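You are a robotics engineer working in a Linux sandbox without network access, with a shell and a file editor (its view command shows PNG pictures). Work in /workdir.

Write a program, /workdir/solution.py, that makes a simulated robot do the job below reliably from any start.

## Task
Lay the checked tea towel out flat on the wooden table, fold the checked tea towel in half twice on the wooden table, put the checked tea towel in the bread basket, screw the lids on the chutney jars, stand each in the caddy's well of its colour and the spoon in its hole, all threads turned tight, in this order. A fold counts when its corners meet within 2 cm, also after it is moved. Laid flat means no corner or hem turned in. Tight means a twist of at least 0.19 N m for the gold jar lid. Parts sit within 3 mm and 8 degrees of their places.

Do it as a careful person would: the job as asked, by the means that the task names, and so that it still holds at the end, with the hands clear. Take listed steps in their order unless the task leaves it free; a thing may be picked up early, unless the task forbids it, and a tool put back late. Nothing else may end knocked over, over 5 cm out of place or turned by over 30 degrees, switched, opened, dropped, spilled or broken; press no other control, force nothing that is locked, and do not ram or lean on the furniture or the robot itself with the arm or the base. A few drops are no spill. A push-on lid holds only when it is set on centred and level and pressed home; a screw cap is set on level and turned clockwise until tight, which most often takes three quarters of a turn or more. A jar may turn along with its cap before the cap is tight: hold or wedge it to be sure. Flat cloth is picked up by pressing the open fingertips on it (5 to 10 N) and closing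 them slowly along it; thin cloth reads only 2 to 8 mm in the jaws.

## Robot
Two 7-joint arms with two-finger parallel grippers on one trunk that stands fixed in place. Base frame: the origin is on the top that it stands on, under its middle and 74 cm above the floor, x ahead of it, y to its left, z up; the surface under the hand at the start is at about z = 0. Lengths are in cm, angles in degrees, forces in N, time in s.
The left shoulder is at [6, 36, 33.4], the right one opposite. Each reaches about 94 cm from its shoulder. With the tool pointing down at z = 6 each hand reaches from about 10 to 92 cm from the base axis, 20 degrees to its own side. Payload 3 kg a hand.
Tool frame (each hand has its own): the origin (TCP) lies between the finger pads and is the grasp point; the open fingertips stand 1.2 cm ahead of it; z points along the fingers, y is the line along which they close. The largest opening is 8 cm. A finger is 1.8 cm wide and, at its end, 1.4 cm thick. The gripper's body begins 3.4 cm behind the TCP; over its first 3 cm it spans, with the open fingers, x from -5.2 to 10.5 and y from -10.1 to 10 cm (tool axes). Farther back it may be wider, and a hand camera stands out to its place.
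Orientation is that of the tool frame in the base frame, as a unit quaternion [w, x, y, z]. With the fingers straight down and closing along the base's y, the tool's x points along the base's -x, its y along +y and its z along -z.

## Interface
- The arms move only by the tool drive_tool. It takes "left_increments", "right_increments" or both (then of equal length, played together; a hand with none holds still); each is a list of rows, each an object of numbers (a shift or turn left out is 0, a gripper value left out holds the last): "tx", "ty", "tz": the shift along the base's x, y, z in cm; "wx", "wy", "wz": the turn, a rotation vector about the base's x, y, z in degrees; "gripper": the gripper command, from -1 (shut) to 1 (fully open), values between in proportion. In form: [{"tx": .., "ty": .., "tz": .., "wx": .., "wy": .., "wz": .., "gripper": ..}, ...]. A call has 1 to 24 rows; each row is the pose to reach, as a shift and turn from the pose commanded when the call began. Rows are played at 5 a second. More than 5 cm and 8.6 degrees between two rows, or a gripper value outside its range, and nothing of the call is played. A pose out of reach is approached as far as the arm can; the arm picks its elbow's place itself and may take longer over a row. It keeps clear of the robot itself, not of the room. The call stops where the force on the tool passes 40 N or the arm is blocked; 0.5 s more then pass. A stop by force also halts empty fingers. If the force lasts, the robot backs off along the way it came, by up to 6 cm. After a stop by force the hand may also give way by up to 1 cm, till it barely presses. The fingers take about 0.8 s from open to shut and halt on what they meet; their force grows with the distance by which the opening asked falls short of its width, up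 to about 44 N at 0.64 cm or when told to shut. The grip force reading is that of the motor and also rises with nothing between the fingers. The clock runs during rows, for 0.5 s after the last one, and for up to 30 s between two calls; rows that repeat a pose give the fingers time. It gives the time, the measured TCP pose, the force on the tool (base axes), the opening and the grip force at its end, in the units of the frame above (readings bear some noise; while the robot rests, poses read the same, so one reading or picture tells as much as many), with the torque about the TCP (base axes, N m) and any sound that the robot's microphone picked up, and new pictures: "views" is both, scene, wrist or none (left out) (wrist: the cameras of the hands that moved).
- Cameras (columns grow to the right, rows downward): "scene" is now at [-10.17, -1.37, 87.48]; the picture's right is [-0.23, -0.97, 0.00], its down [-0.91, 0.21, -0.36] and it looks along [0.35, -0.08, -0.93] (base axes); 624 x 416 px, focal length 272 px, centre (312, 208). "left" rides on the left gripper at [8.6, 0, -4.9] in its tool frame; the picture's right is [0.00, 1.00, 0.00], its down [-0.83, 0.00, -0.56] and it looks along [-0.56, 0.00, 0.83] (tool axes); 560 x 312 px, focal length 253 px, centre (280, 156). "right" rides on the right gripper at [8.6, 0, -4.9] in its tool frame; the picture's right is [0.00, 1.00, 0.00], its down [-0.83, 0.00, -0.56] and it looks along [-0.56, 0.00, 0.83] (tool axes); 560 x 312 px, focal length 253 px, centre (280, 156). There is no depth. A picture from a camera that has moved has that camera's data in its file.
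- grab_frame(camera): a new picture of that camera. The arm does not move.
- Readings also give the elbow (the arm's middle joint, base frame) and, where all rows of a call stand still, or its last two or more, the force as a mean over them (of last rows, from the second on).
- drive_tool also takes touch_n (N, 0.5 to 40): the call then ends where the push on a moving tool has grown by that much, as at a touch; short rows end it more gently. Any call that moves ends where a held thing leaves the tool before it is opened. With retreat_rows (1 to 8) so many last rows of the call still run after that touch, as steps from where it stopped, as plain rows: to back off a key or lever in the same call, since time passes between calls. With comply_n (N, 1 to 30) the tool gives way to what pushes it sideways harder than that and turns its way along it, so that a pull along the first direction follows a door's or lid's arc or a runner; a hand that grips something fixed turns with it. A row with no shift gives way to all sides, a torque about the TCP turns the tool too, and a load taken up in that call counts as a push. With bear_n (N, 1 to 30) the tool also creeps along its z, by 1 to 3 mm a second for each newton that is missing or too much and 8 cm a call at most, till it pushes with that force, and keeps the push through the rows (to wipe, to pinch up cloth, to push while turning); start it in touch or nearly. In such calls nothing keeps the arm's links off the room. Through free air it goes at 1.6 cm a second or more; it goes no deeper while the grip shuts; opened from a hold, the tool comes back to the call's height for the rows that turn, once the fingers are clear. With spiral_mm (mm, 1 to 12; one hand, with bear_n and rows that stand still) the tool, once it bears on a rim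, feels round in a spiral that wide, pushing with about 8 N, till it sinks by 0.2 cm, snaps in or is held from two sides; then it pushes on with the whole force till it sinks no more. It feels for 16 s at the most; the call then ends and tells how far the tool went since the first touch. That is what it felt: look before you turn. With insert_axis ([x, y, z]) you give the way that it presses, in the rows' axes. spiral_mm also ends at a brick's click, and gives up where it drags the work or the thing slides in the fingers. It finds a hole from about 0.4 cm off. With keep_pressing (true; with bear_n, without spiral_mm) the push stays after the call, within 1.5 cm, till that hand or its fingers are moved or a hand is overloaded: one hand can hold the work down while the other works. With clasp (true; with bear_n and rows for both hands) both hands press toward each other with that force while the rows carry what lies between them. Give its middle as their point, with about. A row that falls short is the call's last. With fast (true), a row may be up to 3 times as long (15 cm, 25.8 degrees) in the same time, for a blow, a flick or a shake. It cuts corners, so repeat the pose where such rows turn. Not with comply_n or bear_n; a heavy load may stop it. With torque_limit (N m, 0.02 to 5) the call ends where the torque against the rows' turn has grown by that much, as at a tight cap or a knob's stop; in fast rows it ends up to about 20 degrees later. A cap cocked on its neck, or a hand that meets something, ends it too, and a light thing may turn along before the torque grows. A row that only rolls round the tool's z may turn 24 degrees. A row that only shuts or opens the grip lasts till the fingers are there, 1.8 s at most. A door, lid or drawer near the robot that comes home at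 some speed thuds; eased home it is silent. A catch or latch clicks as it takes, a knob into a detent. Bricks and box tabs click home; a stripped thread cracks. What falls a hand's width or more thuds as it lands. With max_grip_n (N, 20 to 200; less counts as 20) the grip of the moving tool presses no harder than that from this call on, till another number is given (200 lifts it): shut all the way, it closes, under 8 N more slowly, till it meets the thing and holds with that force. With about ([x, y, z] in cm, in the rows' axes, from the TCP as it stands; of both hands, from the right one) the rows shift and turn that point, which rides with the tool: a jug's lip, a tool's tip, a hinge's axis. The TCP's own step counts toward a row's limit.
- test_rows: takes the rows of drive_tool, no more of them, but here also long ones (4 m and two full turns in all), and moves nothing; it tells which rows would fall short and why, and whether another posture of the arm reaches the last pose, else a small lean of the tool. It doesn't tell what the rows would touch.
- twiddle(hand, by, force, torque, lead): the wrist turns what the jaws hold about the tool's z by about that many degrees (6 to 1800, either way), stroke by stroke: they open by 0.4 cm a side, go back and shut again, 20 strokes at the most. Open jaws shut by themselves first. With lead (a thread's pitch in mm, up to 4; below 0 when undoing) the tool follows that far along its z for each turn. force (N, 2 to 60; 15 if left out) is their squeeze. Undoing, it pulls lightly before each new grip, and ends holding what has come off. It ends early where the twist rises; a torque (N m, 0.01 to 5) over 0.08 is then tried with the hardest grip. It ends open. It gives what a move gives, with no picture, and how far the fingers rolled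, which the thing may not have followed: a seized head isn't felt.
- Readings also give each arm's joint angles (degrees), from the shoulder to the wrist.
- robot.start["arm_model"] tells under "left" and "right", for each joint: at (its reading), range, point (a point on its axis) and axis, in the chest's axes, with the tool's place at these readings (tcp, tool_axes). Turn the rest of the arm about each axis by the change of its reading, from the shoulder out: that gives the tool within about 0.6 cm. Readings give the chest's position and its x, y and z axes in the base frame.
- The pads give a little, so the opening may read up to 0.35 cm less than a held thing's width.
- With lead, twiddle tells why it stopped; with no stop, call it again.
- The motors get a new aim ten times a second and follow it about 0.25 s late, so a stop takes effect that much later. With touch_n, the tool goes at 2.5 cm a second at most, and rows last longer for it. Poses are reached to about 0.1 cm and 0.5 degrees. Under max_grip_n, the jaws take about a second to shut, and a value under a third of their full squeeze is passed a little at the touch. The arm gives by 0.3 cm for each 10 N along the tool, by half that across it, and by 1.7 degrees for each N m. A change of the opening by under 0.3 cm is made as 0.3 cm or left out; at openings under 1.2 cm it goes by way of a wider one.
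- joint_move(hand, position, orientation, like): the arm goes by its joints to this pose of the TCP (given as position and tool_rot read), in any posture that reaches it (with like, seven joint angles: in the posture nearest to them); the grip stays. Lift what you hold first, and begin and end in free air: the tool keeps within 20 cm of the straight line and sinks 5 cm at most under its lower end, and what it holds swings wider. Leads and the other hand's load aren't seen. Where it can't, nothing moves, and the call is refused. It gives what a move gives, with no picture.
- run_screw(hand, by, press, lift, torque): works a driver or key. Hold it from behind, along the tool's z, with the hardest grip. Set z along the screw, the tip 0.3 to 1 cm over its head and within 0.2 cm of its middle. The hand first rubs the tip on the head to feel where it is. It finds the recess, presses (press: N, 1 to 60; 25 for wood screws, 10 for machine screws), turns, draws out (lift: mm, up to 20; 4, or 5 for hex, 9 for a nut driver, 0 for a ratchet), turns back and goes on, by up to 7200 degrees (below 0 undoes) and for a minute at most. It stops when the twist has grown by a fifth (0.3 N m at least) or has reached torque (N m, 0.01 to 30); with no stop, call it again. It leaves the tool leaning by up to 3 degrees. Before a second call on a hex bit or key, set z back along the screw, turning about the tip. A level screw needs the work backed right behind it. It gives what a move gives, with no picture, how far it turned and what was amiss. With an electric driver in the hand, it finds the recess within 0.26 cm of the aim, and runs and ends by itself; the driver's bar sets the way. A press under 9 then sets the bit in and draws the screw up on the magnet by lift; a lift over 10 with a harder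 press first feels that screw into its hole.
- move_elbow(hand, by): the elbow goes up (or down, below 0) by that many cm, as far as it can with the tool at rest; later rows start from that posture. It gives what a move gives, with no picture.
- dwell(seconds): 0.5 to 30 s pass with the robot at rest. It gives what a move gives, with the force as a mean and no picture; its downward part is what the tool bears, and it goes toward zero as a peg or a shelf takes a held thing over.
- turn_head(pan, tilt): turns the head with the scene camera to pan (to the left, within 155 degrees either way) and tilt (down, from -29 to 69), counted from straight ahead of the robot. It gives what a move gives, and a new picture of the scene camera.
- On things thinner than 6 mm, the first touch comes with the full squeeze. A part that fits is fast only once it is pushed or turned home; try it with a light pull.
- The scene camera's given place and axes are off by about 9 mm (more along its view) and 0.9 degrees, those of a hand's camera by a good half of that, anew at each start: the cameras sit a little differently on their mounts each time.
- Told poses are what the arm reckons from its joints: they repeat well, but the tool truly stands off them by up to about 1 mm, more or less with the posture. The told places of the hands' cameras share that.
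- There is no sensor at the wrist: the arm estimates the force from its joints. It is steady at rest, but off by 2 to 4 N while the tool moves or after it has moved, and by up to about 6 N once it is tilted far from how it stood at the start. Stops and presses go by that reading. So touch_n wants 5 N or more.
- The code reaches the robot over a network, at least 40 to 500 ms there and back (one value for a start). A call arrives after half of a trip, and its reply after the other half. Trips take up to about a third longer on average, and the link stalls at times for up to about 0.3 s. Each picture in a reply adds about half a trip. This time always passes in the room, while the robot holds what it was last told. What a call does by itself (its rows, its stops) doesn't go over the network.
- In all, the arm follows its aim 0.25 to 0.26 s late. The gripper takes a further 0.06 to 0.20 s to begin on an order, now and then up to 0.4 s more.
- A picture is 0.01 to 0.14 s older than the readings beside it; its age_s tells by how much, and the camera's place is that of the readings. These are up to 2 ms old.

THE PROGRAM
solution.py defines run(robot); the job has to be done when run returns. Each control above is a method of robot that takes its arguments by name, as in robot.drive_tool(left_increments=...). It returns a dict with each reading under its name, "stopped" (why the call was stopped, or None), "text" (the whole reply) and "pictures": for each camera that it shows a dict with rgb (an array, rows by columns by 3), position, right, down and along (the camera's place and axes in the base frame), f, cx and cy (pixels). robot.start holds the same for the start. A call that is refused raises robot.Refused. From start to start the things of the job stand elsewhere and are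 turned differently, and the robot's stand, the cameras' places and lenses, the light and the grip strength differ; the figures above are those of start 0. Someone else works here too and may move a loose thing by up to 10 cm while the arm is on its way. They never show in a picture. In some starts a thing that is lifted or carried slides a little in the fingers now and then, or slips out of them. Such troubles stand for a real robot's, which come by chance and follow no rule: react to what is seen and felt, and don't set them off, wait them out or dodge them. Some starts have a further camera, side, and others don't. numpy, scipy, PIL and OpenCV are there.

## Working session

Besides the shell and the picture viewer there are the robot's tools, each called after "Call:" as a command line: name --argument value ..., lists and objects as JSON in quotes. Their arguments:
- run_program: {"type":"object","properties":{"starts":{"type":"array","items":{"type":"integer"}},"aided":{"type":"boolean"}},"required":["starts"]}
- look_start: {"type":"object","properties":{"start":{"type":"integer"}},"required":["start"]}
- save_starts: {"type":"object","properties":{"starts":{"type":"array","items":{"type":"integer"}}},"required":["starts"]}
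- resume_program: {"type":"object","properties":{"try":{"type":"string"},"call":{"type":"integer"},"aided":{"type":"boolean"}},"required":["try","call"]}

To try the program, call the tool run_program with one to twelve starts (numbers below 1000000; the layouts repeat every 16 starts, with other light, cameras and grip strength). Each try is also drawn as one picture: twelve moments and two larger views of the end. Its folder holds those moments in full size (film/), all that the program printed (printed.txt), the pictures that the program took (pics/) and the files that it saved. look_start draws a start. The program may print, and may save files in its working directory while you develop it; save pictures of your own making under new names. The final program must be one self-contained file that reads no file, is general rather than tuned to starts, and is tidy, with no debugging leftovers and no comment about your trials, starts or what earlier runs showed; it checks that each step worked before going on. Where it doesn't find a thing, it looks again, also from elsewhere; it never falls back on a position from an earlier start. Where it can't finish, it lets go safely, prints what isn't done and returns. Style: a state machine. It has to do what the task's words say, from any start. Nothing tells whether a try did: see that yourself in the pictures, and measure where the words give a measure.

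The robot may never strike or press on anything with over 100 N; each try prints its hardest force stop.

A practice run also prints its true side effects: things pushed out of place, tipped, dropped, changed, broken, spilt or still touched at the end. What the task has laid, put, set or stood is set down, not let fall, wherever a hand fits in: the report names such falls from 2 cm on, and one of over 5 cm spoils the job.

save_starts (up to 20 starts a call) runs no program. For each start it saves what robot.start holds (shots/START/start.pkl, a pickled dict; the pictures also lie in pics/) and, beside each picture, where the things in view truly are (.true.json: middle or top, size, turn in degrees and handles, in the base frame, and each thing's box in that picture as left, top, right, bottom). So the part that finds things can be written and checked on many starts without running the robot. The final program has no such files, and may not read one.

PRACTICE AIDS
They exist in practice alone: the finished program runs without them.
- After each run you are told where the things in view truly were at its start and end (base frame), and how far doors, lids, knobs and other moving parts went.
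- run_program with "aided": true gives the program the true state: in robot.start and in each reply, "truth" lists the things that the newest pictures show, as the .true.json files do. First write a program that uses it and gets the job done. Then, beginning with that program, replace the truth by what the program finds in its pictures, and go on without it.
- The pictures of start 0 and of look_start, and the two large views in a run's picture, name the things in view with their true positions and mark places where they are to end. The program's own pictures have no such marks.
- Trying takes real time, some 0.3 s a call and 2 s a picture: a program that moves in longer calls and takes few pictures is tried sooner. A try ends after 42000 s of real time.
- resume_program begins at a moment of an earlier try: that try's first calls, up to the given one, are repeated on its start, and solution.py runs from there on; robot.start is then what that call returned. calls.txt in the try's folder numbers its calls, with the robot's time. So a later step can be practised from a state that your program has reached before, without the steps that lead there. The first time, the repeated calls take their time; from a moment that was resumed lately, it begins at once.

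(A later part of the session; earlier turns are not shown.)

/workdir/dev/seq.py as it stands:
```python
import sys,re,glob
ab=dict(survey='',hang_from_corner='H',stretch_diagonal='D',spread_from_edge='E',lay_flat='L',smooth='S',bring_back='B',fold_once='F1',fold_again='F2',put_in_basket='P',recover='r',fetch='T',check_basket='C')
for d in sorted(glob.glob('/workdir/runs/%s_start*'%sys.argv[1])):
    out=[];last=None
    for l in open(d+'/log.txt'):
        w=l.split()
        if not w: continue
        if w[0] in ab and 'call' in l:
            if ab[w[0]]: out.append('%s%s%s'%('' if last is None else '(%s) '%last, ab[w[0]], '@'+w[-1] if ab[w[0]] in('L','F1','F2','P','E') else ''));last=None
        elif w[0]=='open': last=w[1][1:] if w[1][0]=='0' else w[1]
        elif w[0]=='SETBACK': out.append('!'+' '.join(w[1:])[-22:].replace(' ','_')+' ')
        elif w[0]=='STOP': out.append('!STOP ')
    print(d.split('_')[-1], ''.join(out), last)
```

Call:
run_program --starts '[22,23,24,25,26,27,28,29,30,33]' --aided true

```text
start 22: the program ran to its end; ended at 643 s after 341 calls; force stops 0; side effects: none; picture: runs/135_start22/film.png
truly, at the start (base frame, cm): checked tea towel middle [22.6, -24.2, 1.8], its own corners [[19.6, -16.6, 0.1], [14.1, -22.2, 2.0], [29.0, -35.4, 0.3], [36.9, -20.6, 0.1]], 31% lying open; wooden table top [36.9, -26.2, 0.0], turned -90.0 degrees; wooden caddy middle [20.6, 4.2, 1.2], turned -80.0 degrees; cilantro chutney jar middle [31.3, 18.7, 3.0], turned -92.0 degrees; tomato chutney jar middle [23.5, 18.9, 3.0], turned -92.0 degrees; chutney spoon middle [19.5, 15.8, 6.3], turned -92.0 degrees; gold jar lid middle [15.7, 19.1, 1.1], turned -92.0 degrees; gold jar lid middle [7.9, 19.3, 1.1], turned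 -92.0 degrees; leaflet middle [63.0, -21.8, 13.3], turned -87.0 degrees; bread basket middle [22.2, -57.5, 2.0], turned -87.0 degrees
truly, at the end (base frame, cm): checked tea towel middle [44.8, 27.6, 0.6], its own corners [[36.8, 49.8, 1.2], [56.5, 30.4, 0.1], [38.9, 2.9, 1.0], [57.3, 20.3, 0.1]], 39% lying open; wooden table top [36.9, -26.2, 0.0], turned -90.0 degrees; wooden caddy middle [20.6, 4.2, 1.2], turned -80.0 degrees; cilantro chutney jar middle [31.3, 18.7, 3.0], turned -92.0 degrees; tomato chutney jar middle [23.5, 18.9, 3.0], turned -92.0 degrees; chutney spoon middle [19.5, 15.8, 6.3], turned -92.0 degrees; gold jar lid middle [15.7, 19.1, 1.1], turned -92.0 degrees; gold jar lid middle [7.9, 19.3, 1.1], turned -92.0 degrees; narrow dish middle [19.6, 19.0, 1.3], turned -92.0 degrees; leaflet middle [63.0, -21.8, 13.3], turned -87.0 degrees

start 23: the program ran to its end; ended at 748 s after 323 calls; force stops 0; side effects: none; picture: runs/135_start23/film.png
truly, at the start (base frame, cm): checked tea towel middle [22.6, -24.2, 1.8], its own corners [[19.6, -16.6, 0.1], [14.1, -22.2, 2.0], [29.0, -35.4, 0.3], [36.9, -20.6, 0.1]], 31% lying open; wooden table top [36.9, -26.2, 0.0], turned -90.0 degrees; bread basket top [18.5, -58.3, 0.5], turned -86.0 degrees; wooden caddy middle [18.1, 4.0, 1.2], turned -104.0 degrees; cilantro chutney jar middle [30.9, 20.2, 3.0], turned -84.0 degrees; tomato chutney jar middle [23.2, 19.4, 3.0], turned -84.0 degrees; chutney spoon middle [19.6, 15.8, 6.3], turned -84.0 degrees; gold jar lid middle [15.4, 18.5, 1.1], turned -84.0 degrees; gold jar lid middle [7.7, 17.6, 1.1], turned -84.0 degrees; leaflet middle [64.2, -19.4, 13.3], turned -94.0 degrees; bread basket middle [18.5, -58.3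, 2.0], turned -86.0 degrees
truly, at the end (base frame, cm): checked tea towel middle [44.5, 27.3, 0.8], its own corners [[42.5, 50.6, 0.6], [53.4, 26.1, 1.6], [39.3, 3.9, 0.3], [52.9, 23.0, 0.1]], 41% lying open; bread basket top [18.5, -58.3, 0.5], turned -86.0 degrees; wooden caddy middle [18.1, 4.0, 1.2], turned -104.0 degrees; cilantro chutney jar middle [30.9, 20.2, 3.0], turned -84.0 degrees; tomato chutney jar middle [23.2, 19.4, 3.0], turned -84.0 degrees; chutney spoon middle [19.6, 15.8, 6.3], turned -84.0 degrees; gold jar lid middle [15.4, 18.5, 1.1], turned -84.0 degrees; gold jar lid middle [7.7, 17.6, 1.1], turned -84.0 degrees; narrow dish middle [19.3, 18.9, 1.3], turned -84.0 degrees; leaflet middle [64.2, -19.4, 13.3], turned -94.0 degrees

start 24: the program ran to its end; ended at 763 s after 351 calls; force stops 0; side effects: none; picture: runs/135_start24/film.png
truly, at the start (base frame, cm): checked tea towel middle [22.6, -24.2, 1.8], its own corners [[19.6, -16.6, 0.1], [14.1, -22.2, 2.0], [29.0, -35.4, 0.3], [36.9, -20.6, 0.1]], 31% lying open; wooden table top [36.9, -26.2, 0.0], turned -90.0 degrees; wooden caddy middle [23.3, 1.8, 1.2], turned -78.0 degrees; cilantro chutney jar middle [31.3, 21.7, 3.0], turned -84.0 degrees; tomato chutney jar middle [23.5, 20.9, 3.0], turned -84.0 degrees; chutney spoon middle [19.9, 17.3, 6.3], turned -84.0 degrees; gold jar lid middle [15.7, 20.1, 1.1], turned -84.0 degrees; gold jar lid middle [8.0, 19.3, 1.1], turned -84.0 degrees; leaflet middle [65.6, -23.4, 13.3], turned -94.0 degrees; bread basket middle [20.0, -59.3, 2.0], turned -90.0 degrees
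truly, at the end (base frame, cm): checked tea towel middle [43.9, 27.2, 0.6], its own corners [[56.6, 30.5, 0.1], [37.1, 48.1, 1.8], [60.9, 21.3, 0.1], [43.4, 7.1, 0.1]], 50% lying open; wooden table top [36.9, -26.2, 0.0], turned -90.0 degrees; wooden caddy middle [23.3, 1.8, 1.2], turned -78.0 degrees; cilantro chutney jar middle [31.3, 21.7, 3.0], turned -84.0 degrees; tomato chutney jar middle [23.5, 20.9, 3.0], turned -84.0 degrees; chutney spoon middle [19.9, 17.3, 6.3], turned -84.0 degrees; gold jar lid middle [15.7, 20.1, 1.1], turned -84.0 degrees; gold jar lid middle [8.0, 19.3, 1.1], turned -84.0 degrees; narrow dish middle [19.6, 20.5, 1.3], turned -84.0 degrees; leaflet middle [65.6, -23.4, 13.3], turned -94.0 degrees

start 25: the program ran to its end; ended at 1012 s after 584 calls; force stops 1, the hardest at 45 N; side effects: none; picture: runs/135_start25/film.png
truly, at the start (base frame, cm): checked tea towel middle [22.6, -24.2, 1.8], its own corners [[19.6, -16.6, 0.1], [14.1, -22.2, 2.0], [29.0, -35.4, 0.3], [36.9, -20.6, 0.1]], 31% lying open; wooden table top [36.9, -26.2, 0.0], turned -90.0 degrees; wooden caddy middle [20.8, 2.0, 1.2], turned -101.0 degrees; cilantro chutney jar middle [31.1, 17.5, 3.0], turned -90.0 degrees; tomato chutney jar middle [23.3, 17.5, 3.0], turned -90.0 degrees; chutney spoon middle [19.4, 14.3, 6.3], turned -90.0 degrees; gold jar lid middle [15.5, 17.5, 1.1], turned -90.0 degrees; gold jar lid middle [7.7, 17.5, 1.1], turned -90.0 degrees; leaflet middle [63.1, -25.7, 13.3], turned -81.0 degrees; bread basket middle [21.0, -57.7, 2.0], turned -86.0 degrees
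truly, at the end (base frame, cm): checked tea towel middle [19.6, -57.1, 0.9], its own corners [[30.6, -63.2, 1.4], [28.8, -63.2, 1.4], [30.3, -62.4, 0.6], [30.6, -62.7, 1.0]], 26% lying open; wooden table top [36.9, -26.2, 0.0], turned -90.0 degrees; wooden caddy middle [20.8, 2.0, 1.2], turned -101.0 degrees; cilantro chutney jar middle [17.2, 2.6, 3.2], turned 90.0 degrees; tomato chutney jar middle [24.5, 1.3, 3.2], turned 46.0 degrees; chutney spoon middle [20.4, -0.3, 6.5], turned -87.0 degrees; gold jar lid middle [17.2, 2.6, 5.5], turned 41.0 degrees; gold jar lid middle [24.5, 1.3, 5.5], turned 26.0 degrees; bread basket middle [21.0, -57.7, 2.0], turned -86.0 degrees; leaflet middle [63.1, -25.7, 13.3], turned -81.0 degrees

start 26: the program ran to its end; ended at 668 s after 346 calls; force stops 0; side effects: none; picture: runs/135_start26/film.png
truly, at the start (base frame, cm): checked tea towel middle [22.6, -24.2, 1.8], its own corners [[19.6, -16.6, 0.1], [14.1, -22.2, 2.0], [29.0, -35.4, 0.3], [36.9, -20.6, 0.1]], 31% lying open; wooden table top [36.9, -26.2, 0.0], turned -90.0 degrees; bread basket top [21.6, -58.2, 0.5], turned -94.0 degrees; wooden caddy middle [24.1, 3.7, 1.2], turned -100.0 degrees; cilantro chutney jar middle [31.3, 16.7, 3.0], turned -95.0 degrees; tomato chutney jar middle [23.5, 17.3, 3.0], turned -95.0 degrees; chutney spoon middle [19.3, 14.5, 6.3], turned -95.0 degrees; gold jar lid middle [15.7, 18.0, 1.1], turned -95.0 degrees; gold jar lid middle [8.0, 18.6, 1.1], turned -95.0 degrees; leaflet middle [66.2, -22.7, 13.3], turned -88.0 degrees; bread basket middle [21.6, -58.2, 2.0], turned -94.0 degrees
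truly, at the end (base frame, cm): checked tea towel middle [50.3, 29.1, 1.2], its own corners [[63.9, 39.3, 0.8], [54.2, 44.8, 0.1], [55.9, 9.0, 0.1], [47.3, 29.7, 1.3]], 30% lying open; wooden table top [36.9, -26.2, 0.0], turned -90.0 degrees; bread basket top [21.6, -58.2, 0.5], turned -94.0 degrees; wooden caddy middle [24.1, 3.7, 1.2], turned -100.0 degrees; cilantro chutney jar middle [31.3, 16.7, 3.0], turned -95.0 degrees; tomato chutney jar middle [23.5, 17.3, 3.0], turned -95.0 degrees; chutney spoon middle [19.3, 14.5, 6.3], turned -95.0 degrees; gold jar lid middle [15.7, 18.0, 1.1], turned -95.0 degrees; gold jar lid middle [8.0, 18.6, 1.1], turned -95.0 degrees; narrow dish middle [19.6, 17.7, 1.3], turned -95.0 degrees; leaflet middle [66.2, -22.7, 13.3], turned -88.0 degrees

start 27: the program ran to its end; ended at 1009 s after 593 calls; force stops 0; side effects: none; picture: runs/135_start27/film.png
truly, at the start (base frame, cm): checked tea towel middle [22.6, -24.2, 1.8], its own corners [[19.6, -16.6, 0.1], [14.1, -22.2, 2.0], [29.0, -35.4, 0.3], [36.9, -20.6, 0.1]], 31% lying open; wooden table top [36.9, -26.2, 0.0], turned -90.0 degrees; wooden caddy middle [23.4, 5.2, 1.2], turned -102.0 degrees; cilantro chutney jar middle [31.3, 18.0, 3.0], turned -89.0 degrees; tomato chutney jar middle [23.5, 18.0, 3.0], turned -89.0 degrees; chutney spoon middle [19.6, 14.7, 6.3], turned -89.0 degrees; gold jar lid middle [15.7, 17.9, 1.1], turned -89.0 degrees; gold jar lid middle [7.9, 17.8, 1.1], turned -89.0 degrees; bread basket middle [20.9, -57.5, 2.0], turned -90.0 degrees; leaflet middle [65.8, -23.5, 13.3], turned -91.0 degrees
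truly, at the end (base frame, cm): wooden table top [36.9, -26.2, 0.0], turned -90.0 degrees; wooden caddy middle [23.4, 5.1, 1.2], turned -103.0 degrees; cilantro chutney jar middle [19.9, 6.0, 3.2], turned 67.0 degrees; tomato chutney jar middle [27.0, 4.2, 3.2], turned 176.0 degrees; chutney spoon middle [23.4, 2.4, 6.5], turned -99.0 degrees; gold jar lid middle [19.9, 6.0, 5.5], turned 18.0 degrees; gold jar lid middle [27.0, 4.2, 5.5], turned 156.0 degrees; bread basket middle [20.9, -57.5, 2.0], turned -91.0 degrees; leaflet middle [65.8, -23.5, 13.3], turned -91.0 degrees

start 28: the program ran to its end; ended at 622 s after 337 calls; force stops 0; side effects: none; picture: runs/135_start28/film.png
truly, at the start (base frame, cm): checked tea towel middle [22.6, -24.2, 1.8], its own corners [[19.6, -16.6, 0.1], [14.1, -22.2, 2.0], [29.0, -35.4, 0.3], [36.9, -20.6, 0.1]], 31% lying open; wooden table top [36.9, -26.2, 0.0], turned -90.0 degrees; bread basket top [22.8, -56.3, 0.5], turned -83.0 degrees; wooden caddy middle [22.7, 3.1, 1.2], turned -76.0 degrees; cilantro chutney jar middle [31.1, 17.5, 3.0], turned -90.0 degrees; tomato chutney jar middle [23.3, 17.5, 3.0], turned -90.0 degrees; chutney spoon middle [19.4, 14.3, 6.3], turned -90.0 degrees; gold jar lid middle [15.5, 17.5, 1.1], turned -90.0 degrees; gold jar lid middle [7.7, 17.5, 1.1], turned -90.0 degrees; leaflet middle [65.8, -21.2, 13.3], turned -92.0 degrees; bread basket middle [22.8, -56.3, 2.0], turned -83.0 degrees
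truly, at the end (base frame, cm): checked tea towel middle [57.3, 30.3, 0.2], its own corners [[43.2, 9.8, 0.9], [73.5, 11.9, 1.2], [70.9, 50.9, 0.9], [41.2, 48.5, 0.1]], 98% lying open; wooden table top [36.9, -26.2, 0.0], turned -90.0 degrees; bread basket top [22.8, -56.3, 0.5], turned -83.0 degrees; wooden caddy middle [22.7, 3.1, 1.2], turned -76.0 degrees; cilantro chutney jar middle [31.1, 17.5, 3.0], turned -90.0 degrees; tomato chutney jar middle [23.3, 17.5, 3.0], turned -90.0 degrees; chutney spoon middle [19.4, 14.3, 6.3], turned -90.0 degrees; gold jar lid middle [15.5, 17.5, 1.1], turned -90.0 degrees; gold jar lid middle [7.7, 17.5, 1.1], turned -90.0 degrees; bread basket middle [22.8, -56.3, 2.0], turned -83.0 degrees

start 29: the program ran to its end; ended at 749 s after 493 calls; force stops 0; side effects: none; picture: runs/135_start29/film.png
truly, at the start (base frame, cm): checked tea towel middle [22.6, -24.2, 1.8], its own corners [[19.6, -16.6, 0.1], [14.1, -22.2, 2.0], [29.0, -35.4, 0.3], [36.9, -20.6, 0.1]], 31% lying open; wooden table top [36.9, -26.2, 0.0], turned -90.0 degrees; bread basket top [20.9, -58.8, 0.5], turned -92.0 degrees; wooden caddy middle [21.2, 2.3, 1.2], turned -99.0 degrees; cilantro chutney jar middle [30.9, 23.8, 3.0], turned -78.0 degrees; tomato chutney jar middle [23.3, 22.2, 3.0], turned -78.0 degrees; chutney spoon middle [20.2, 18.2, 6.3], turned -78.0 degrees; gold jar lid middle [15.7, 20.6, 1.1], turned -78.0 degrees; gold jar lid middle [8.0, 18.9, 1.1], turned -78.0 degrees; leaflet middle [62.4, -24.8, 13.3], turned -96.0 degrees; bread basket middle [20.9, -58.8, 2.0], turned -92.0 degrees
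truly, at the end (base frame, cm): checked tea towel middle [19.6, -58.1, 1.3], its own corners [[30.4, -62.7, 1.2], [28.3, -63.0, 2.4], [29.9, -63.7, 0.6], [30.1, -63.4, 1.2]], 23% lying open; wooden table top [36.9, -26.2, 0.0], turned -90.0 degrees; bread basket top [20.9, -58.8, 0.5], turned -92.0 degrees; wooden caddy middle [21.2, 2.3, 1.2], turned -98.0 degrees; cilantro chutney jar middle [17.6, 2.8, 3.2], turned 60.0 degrees; tomato chutney jar middle [24.8, 1.8, 3.2], turned 59.0 degrees; chutney spoon middle [20.7, 0.1, 6.5], turned -96.0 degrees; gold jar lid middle [17.6, 2.8, 5.5], turned -1.0 degrees; gold jar lid middle [24.8, 1.8, 5.5], turned 42.0 degrees; bread basket middle [20.9, -58.8, 2.0], turned -92.0 degrees; leaflet middle [62.4, -24.8, 13.3], turned -96.0 degrees

start 30: the program ran to its end; ended at 665 s after 345 calls; force stops 0; side effects: none; picture: runs/135_start30/film.png
truly, at the start (base frame, cm): checked tea towel middle [22.6, -24.2, 1.8], its own corners [[19.6, -16.6, 0.1], [14.1, -22.2, 2.0], [29.0, -35.4, 0.3], [36.9, -20.6, 0.1]], 31% lying open; wooden table top [36.9, -26.2, 0.0], turned -90.0 degrees; bread basket top [19.6, -56.9, 0.5], turned -84.0 degrees; wooden caddy middle [21.1, 2.8, 1.2], turned -120.0 degrees; cilantro chutney jar middle [31.3, 21.0, 3.0], turned -84.0 degrees; tomato chutney jar middle [23.6, 20.3, 3.0], turned -84.0 degrees; chutney spoon middle [20.0, 16.7, 6.3], turned -84.0 degrees; gold jar lid middle [15.8, 19.5, 1.1], turned -84.0 degrees; gold jar lid middle [8.0, 18.7, 1.1], turned -84.0 degrees; leaflet middle [65.0, -21.6, 13.3], turned -87.0 degrees; bread basket middle [19.6, -56.9, 2.0], turned -84.0 degrees
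truly, at the end (base frame, cm): checked tea towel middle [57.6, 30.4, 0.9], its own corners [[70.2, 44.6, 1.0], [41.3, 42.7, 0.2], [60.5, 17.1, 0.5], [60.8, 26.5, 1.9]], 54% lying open; wooden table top [36.9, -26.2, 0.0], turned -90.0 degrees; bread basket top [19.6, -56.9, 0.5], turned -84.0 degrees; wooden caddy middle [21.1, 2.8, 1.2], turned -120.0 degrees; cilantro chutney jar middle [31.3, 21.0, 3.0], turned -84.0 degrees; tomato chutney jar middle [23.6, 20.3, 3.0], turned -84.0 degrees; chutney spoon middle [20.0, 16.7, 6.3], turned -84.0 degrees; gold jar lid middle [15.8, 19.5, 1.1], turned -84.0 degrees; gold jar lid middle [8.0, 18.7, 1.1], turned -84.0 degrees; leaflet middle [68.1, 21.0, -20.2], turned -90.0 degrees; leaflet middle [65.0, -21.6, 13.3], turned -87.0 degrees

start 33: the program ran to its end; ended at 620 s after 321 calls; force stops 0; side effects: none; picture: runs/135_start33/film.png
truly, at the start (base frame, cm): checked tea towel middle [22.6, -24.2, 1.8], its own corners [[19.6, -16.6, 0.1], [14.1, -22.2, 2.0], [29.0, -35.4, 0.3], [36.9, -20.6, 0.1]], 31% lying open; wooden table top [36.9, -26.2, 0.0], turned -90.0 degrees; bread basket top [16.4, -58.5, 0.5], turned -92.0 degrees; wooden caddy middle [23.9, 1.7, 1.2], turned -74.0 degrees; cilantro chutney jar middle [30.9, 18.0, 3.0], turned -93.0 degrees; tomato chutney jar middle [23.2, 18.5, 3.0], turned -93.0 degrees; chutney spoon middle [19.1, 15.5, 6.3], turned -93.0 degrees; gold jar lid middle [15.4, 18.9, 1.1], turned -93.0 degrees; gold jar lid middle [7.6, 19.4, 1.1], turned -93.0 degrees; leaflet middle [63.5, -19.4, 13.3], turned -84.0 degrees; bread basket middle [16.4, -58.5, 2.0], turned -92.0 degrees
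truly, at the end (base frame, cm): checked tea towel middle [44.2, 27.8, 0.4], its own corners [[38.3, 50.6, 0.1], [57.5, 33.7, 0.8], [37.2, 4.4, 0.2], [60.8, 22.9, 0.5]], 49% lying open; wooden table top [36.9, -26.2, 0.0], turned -90.0 degrees; bread basket top [16.4, -58.5, 0.5], turned -92.0 degrees; wooden caddy middle [23.9, 1.7, 1.2], turned -74.0 degrees; cilantro chutney jar middle [30.9, 18.0, 3.0], turned -93.0 degrees; tomato chutney jar middle [23.2, 18.5, 3.0], turned -93.0 degrees; chutney spoon middle [19.1, 15.5, 6.3], turned -93.0 degrees; gold jar lid middle [15.4, 18.9, 1.1], turned -93.0 degrees; gold jar lid middle [7.6, 19.4, 1.1], turned -93.0 degrees; narrow dish middle [19.3, 18.7, 1.3], turned -93.0 degrees; leaflet middle [63.5, -19.4, 13.3], turned -84.0 degrees
```

```bash
cd /workdir; wc -l src/*.py dev/*.py; ls | tail -20
```

```text
   192 src/a_base.py
    97 src/b_view.py
   202 src/c_parts.py
   182 src/d_towel.py
    36 src/e_basket.py
   179 src/f_robot.py
   542 src/g_towel.py
   397 src/h_jars.py
    38 src/z_main.py
     6 dev/c1.py
     8 dev/cam.py
    58 dev/clib.py
    25 dev/data.py
    44 dev/dbg.py
    15 dev/drag.py
    11 dev/e1.py
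    25 dev/e2.py
     5 dev/env.py
    22 dev/f2.py
     8 dev/f2pics.py
    84 dev/f3.py
    10 dev/f4.py
    55 dev/f5.py
    12 dev/f6.py
    15 dev/f7.py
    89 dev/f8.py
     6 dev/f9.py
     7 dev/flib.py
    23 dev/fold.py
    73 dev/full.py
   109 dev/j1.py
    15 dev/j2.py
    23 dev/j3.py
    34 dev/kin.py
    17 dev/leaf.py
   113 dev/lib0.py
    10 dev/m2.py
    11 dev/mont.py
     7 dev/montr.py
    10 dev/mv.py
     3 dev/r1.py
    20 dev/r2.py
    42 dev/r3.py
     5 dev/r4.py
     6 dev/r5.py
    18 dev/reach.py
    13 dev/seq.py
    12 dev/shelf.py
    13 dev/side.py
     8 dev/spy.py
    16 dev/t1.py
    16 dev/t10.py
    30 dev/t11.py
    17 dev/t11lib.py
     9 dev/t12.py
    22 dev/t13.py
    18 dev/t14.py
    24 dev/t15.py
    26 dev/t16.py
    24 dev/t17.py
    31 dev/t18.py
    11 dev/t19.py
    18 dev/t2.py
     8 dev/t20.py
    12 dev/t21.py
    26 dev/t22.py
     8 dev/t22lib.py
    13 dev/t23.py
    14 dev/t24.py
    14 dev/t25.py
    16 dev/t26.py
    22 dev/t27.py
    30 dev/t28.py
    21 dev/t29.py
    21 dev/t3.py
    30 dev/t4.py
    15 dev/t5.py
    32 dev/t6.py
    16 dev/t7.py
    13 dev/t8.py
    31 dev/t9.py
    39 dev/tp.py
    32 dev/trail.py
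    15 dev/v1.py
    30 dev/v10.py
    27 dev/v2.py
    16 dev/v3.py
    23 dev/v4.py
    15 dev/v5.py
    24 dev/v6.py
    17 dev/v7.py
     8 dev/v8.py
    28 dev/v9.py
    11 dev/x1.py
     8 dev/zoom.py
  3852 total
__pycache__
dev
old
pics
runs
shots
solution.py
src
start0
summ.py
```

```bash
cd /workdir; python3 dev/seq.py 135; python3 dev/fold.py 135
```

```text
start22 (.31) HD(.47) E@99(.69) HD(.39) E@153(.54) HD(.40) E@200(.62) HD!_the_hand_at_the_towel (.44) r(.40) HD(.35) E@281(.71) HD(.33) E@336 .38
start23 (.31) HD(.39) E@91(.77) L@121(.87) HD(.38) E@175(.54) HD!_3.0,_-90.0,_0.0,_0.0] (.29) r(.52) HD(.35) E@251(.53) HD!_the_hand_at_the_towel (.36) r(.32) HD(.37) E@318 .40
start24 (.31) HD(.50) E@91(.54) HD(.42) E@134(.56) HD!_the_hand_at_the_towel (.28) r(.26) HD(.34) E@201(.45) HD(.36) E@244(.52) HD(.37) E@284!STOP (.79) HD(.31) E@346 .46
start25 (.31) H!3.0,_-146.4,_0.0,_0.0] r(.31) HD(.46) E@117(.75) L@147(.91) S(.97) B(.99) F1@188!STOP (.50) B(.49) F2@234(.27) P@272C!STOP !STOP !1.4,_113.3,_12.2,_0.1] r!ot_slide_into_its_well r None
start26 (.31) HD(.43) E@91(.66) HD(.28) E@150(.49) HD(.48) E@193(.74) HD!_the_hand_at_the_towel (.45) r(.43) HD!_the_hand_at_the_towel (.26) r(.25) HD(.30) E@305(.49) HD!_3.0,_-90.0,_0.0,_0.0] (.24) r None
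start27 (.31) HD(.45) E@99(.77) HD(.37) E@153(.55) HD(.41) E@193(.76) L@219(.98) S(.99) B(.98) F1@259(.50) B(.50) F2@302(.26) P@340C!STOP !STOP !STOP  None
start28 (.31) HD(.45) E@95(.78) HD(.47) E@153(.55) HD!STOP !ld_thing_left_the_tool (.28) r(.32) HD(.38) E@238(.46) HD(.42) E@281(.72) L@308(.94) S None
start29 (.31) HD(.47) E@95(.76) L@125(.93) S(.97) B(.98) F1@166(.50) B(.50) F2@209(.26) P@245C None
start30 (.31) HD(.43) E@99(.70) H!STOP D(.33) E@155(.56) H!STOP D(.43) E@199(.47) HD(.40) E@243(.52) HD(.35) E@286(.52) HD(.32) E@326 .65
start33 (.31) HD(.45) E@93!no_longer_where_it_was (.52) r(.54) HD(.46) E@141(.55) HD(.35) E@181(.50) HD(.32) E@221(.50) HD(.41) E@261(.71) HD(.30) E@316 .48
start22
start23
start24
start25
  once@188 w1.02/w0.22 R(0.8,1.5|0.8) L(-0.5,0.2|1.9)
  gain@234 w0.26/w0.35 S3.64 base(60.0,33.9) 3(0.8,0.0|0.4) 0(1.9,-0.1|0.8) 1(-0.3,-3.0|0.8)
  sket@272 w0.35 S1.91 base(30.3,-62.4) 3(0.3,-0.3|1.0) 0(0.3,-0.8|1.4) 1(-1.5,-0.8|1.4)
start26
start27
  once@259 w0.24/w0.24 R(0.5,0.3|1.4) L(-0.2,0.3|1.7)
  gain@302 w0.63/w0.33 S1.50 base(60.9,32.9) 3(-0.4,-0.6|1.7) 0(-0.4,-0.5|0.2) 1(-0.1,-0.1|0.4)
  sket@340 w0.84 S4.59 base(27.5,-59.4) 3(1.2,-0.1|3.6) 0(2.0,-0.1|1.2) 1(3.3,1.1|1.6)
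start28
start29
  once@166 w0.23/w0.25 R(0.0,0.1|1.1) L(-0.2,0.0|1.8)
  gain@209 w0.36/w0.50 S2.07 base(59.0,35.1) 3(0.7,0.1|0.5) 0(0.2,0.7|0.5) 1(-0.8,-0.2|1.9)
  sket@245 w0.61 S2.51 base(29.9,-63.7) 3(0.2,0.3|1.2) 0(0.5,1.0|1.2) 1(-1.6,0.7|2.4)
start30
start33
```

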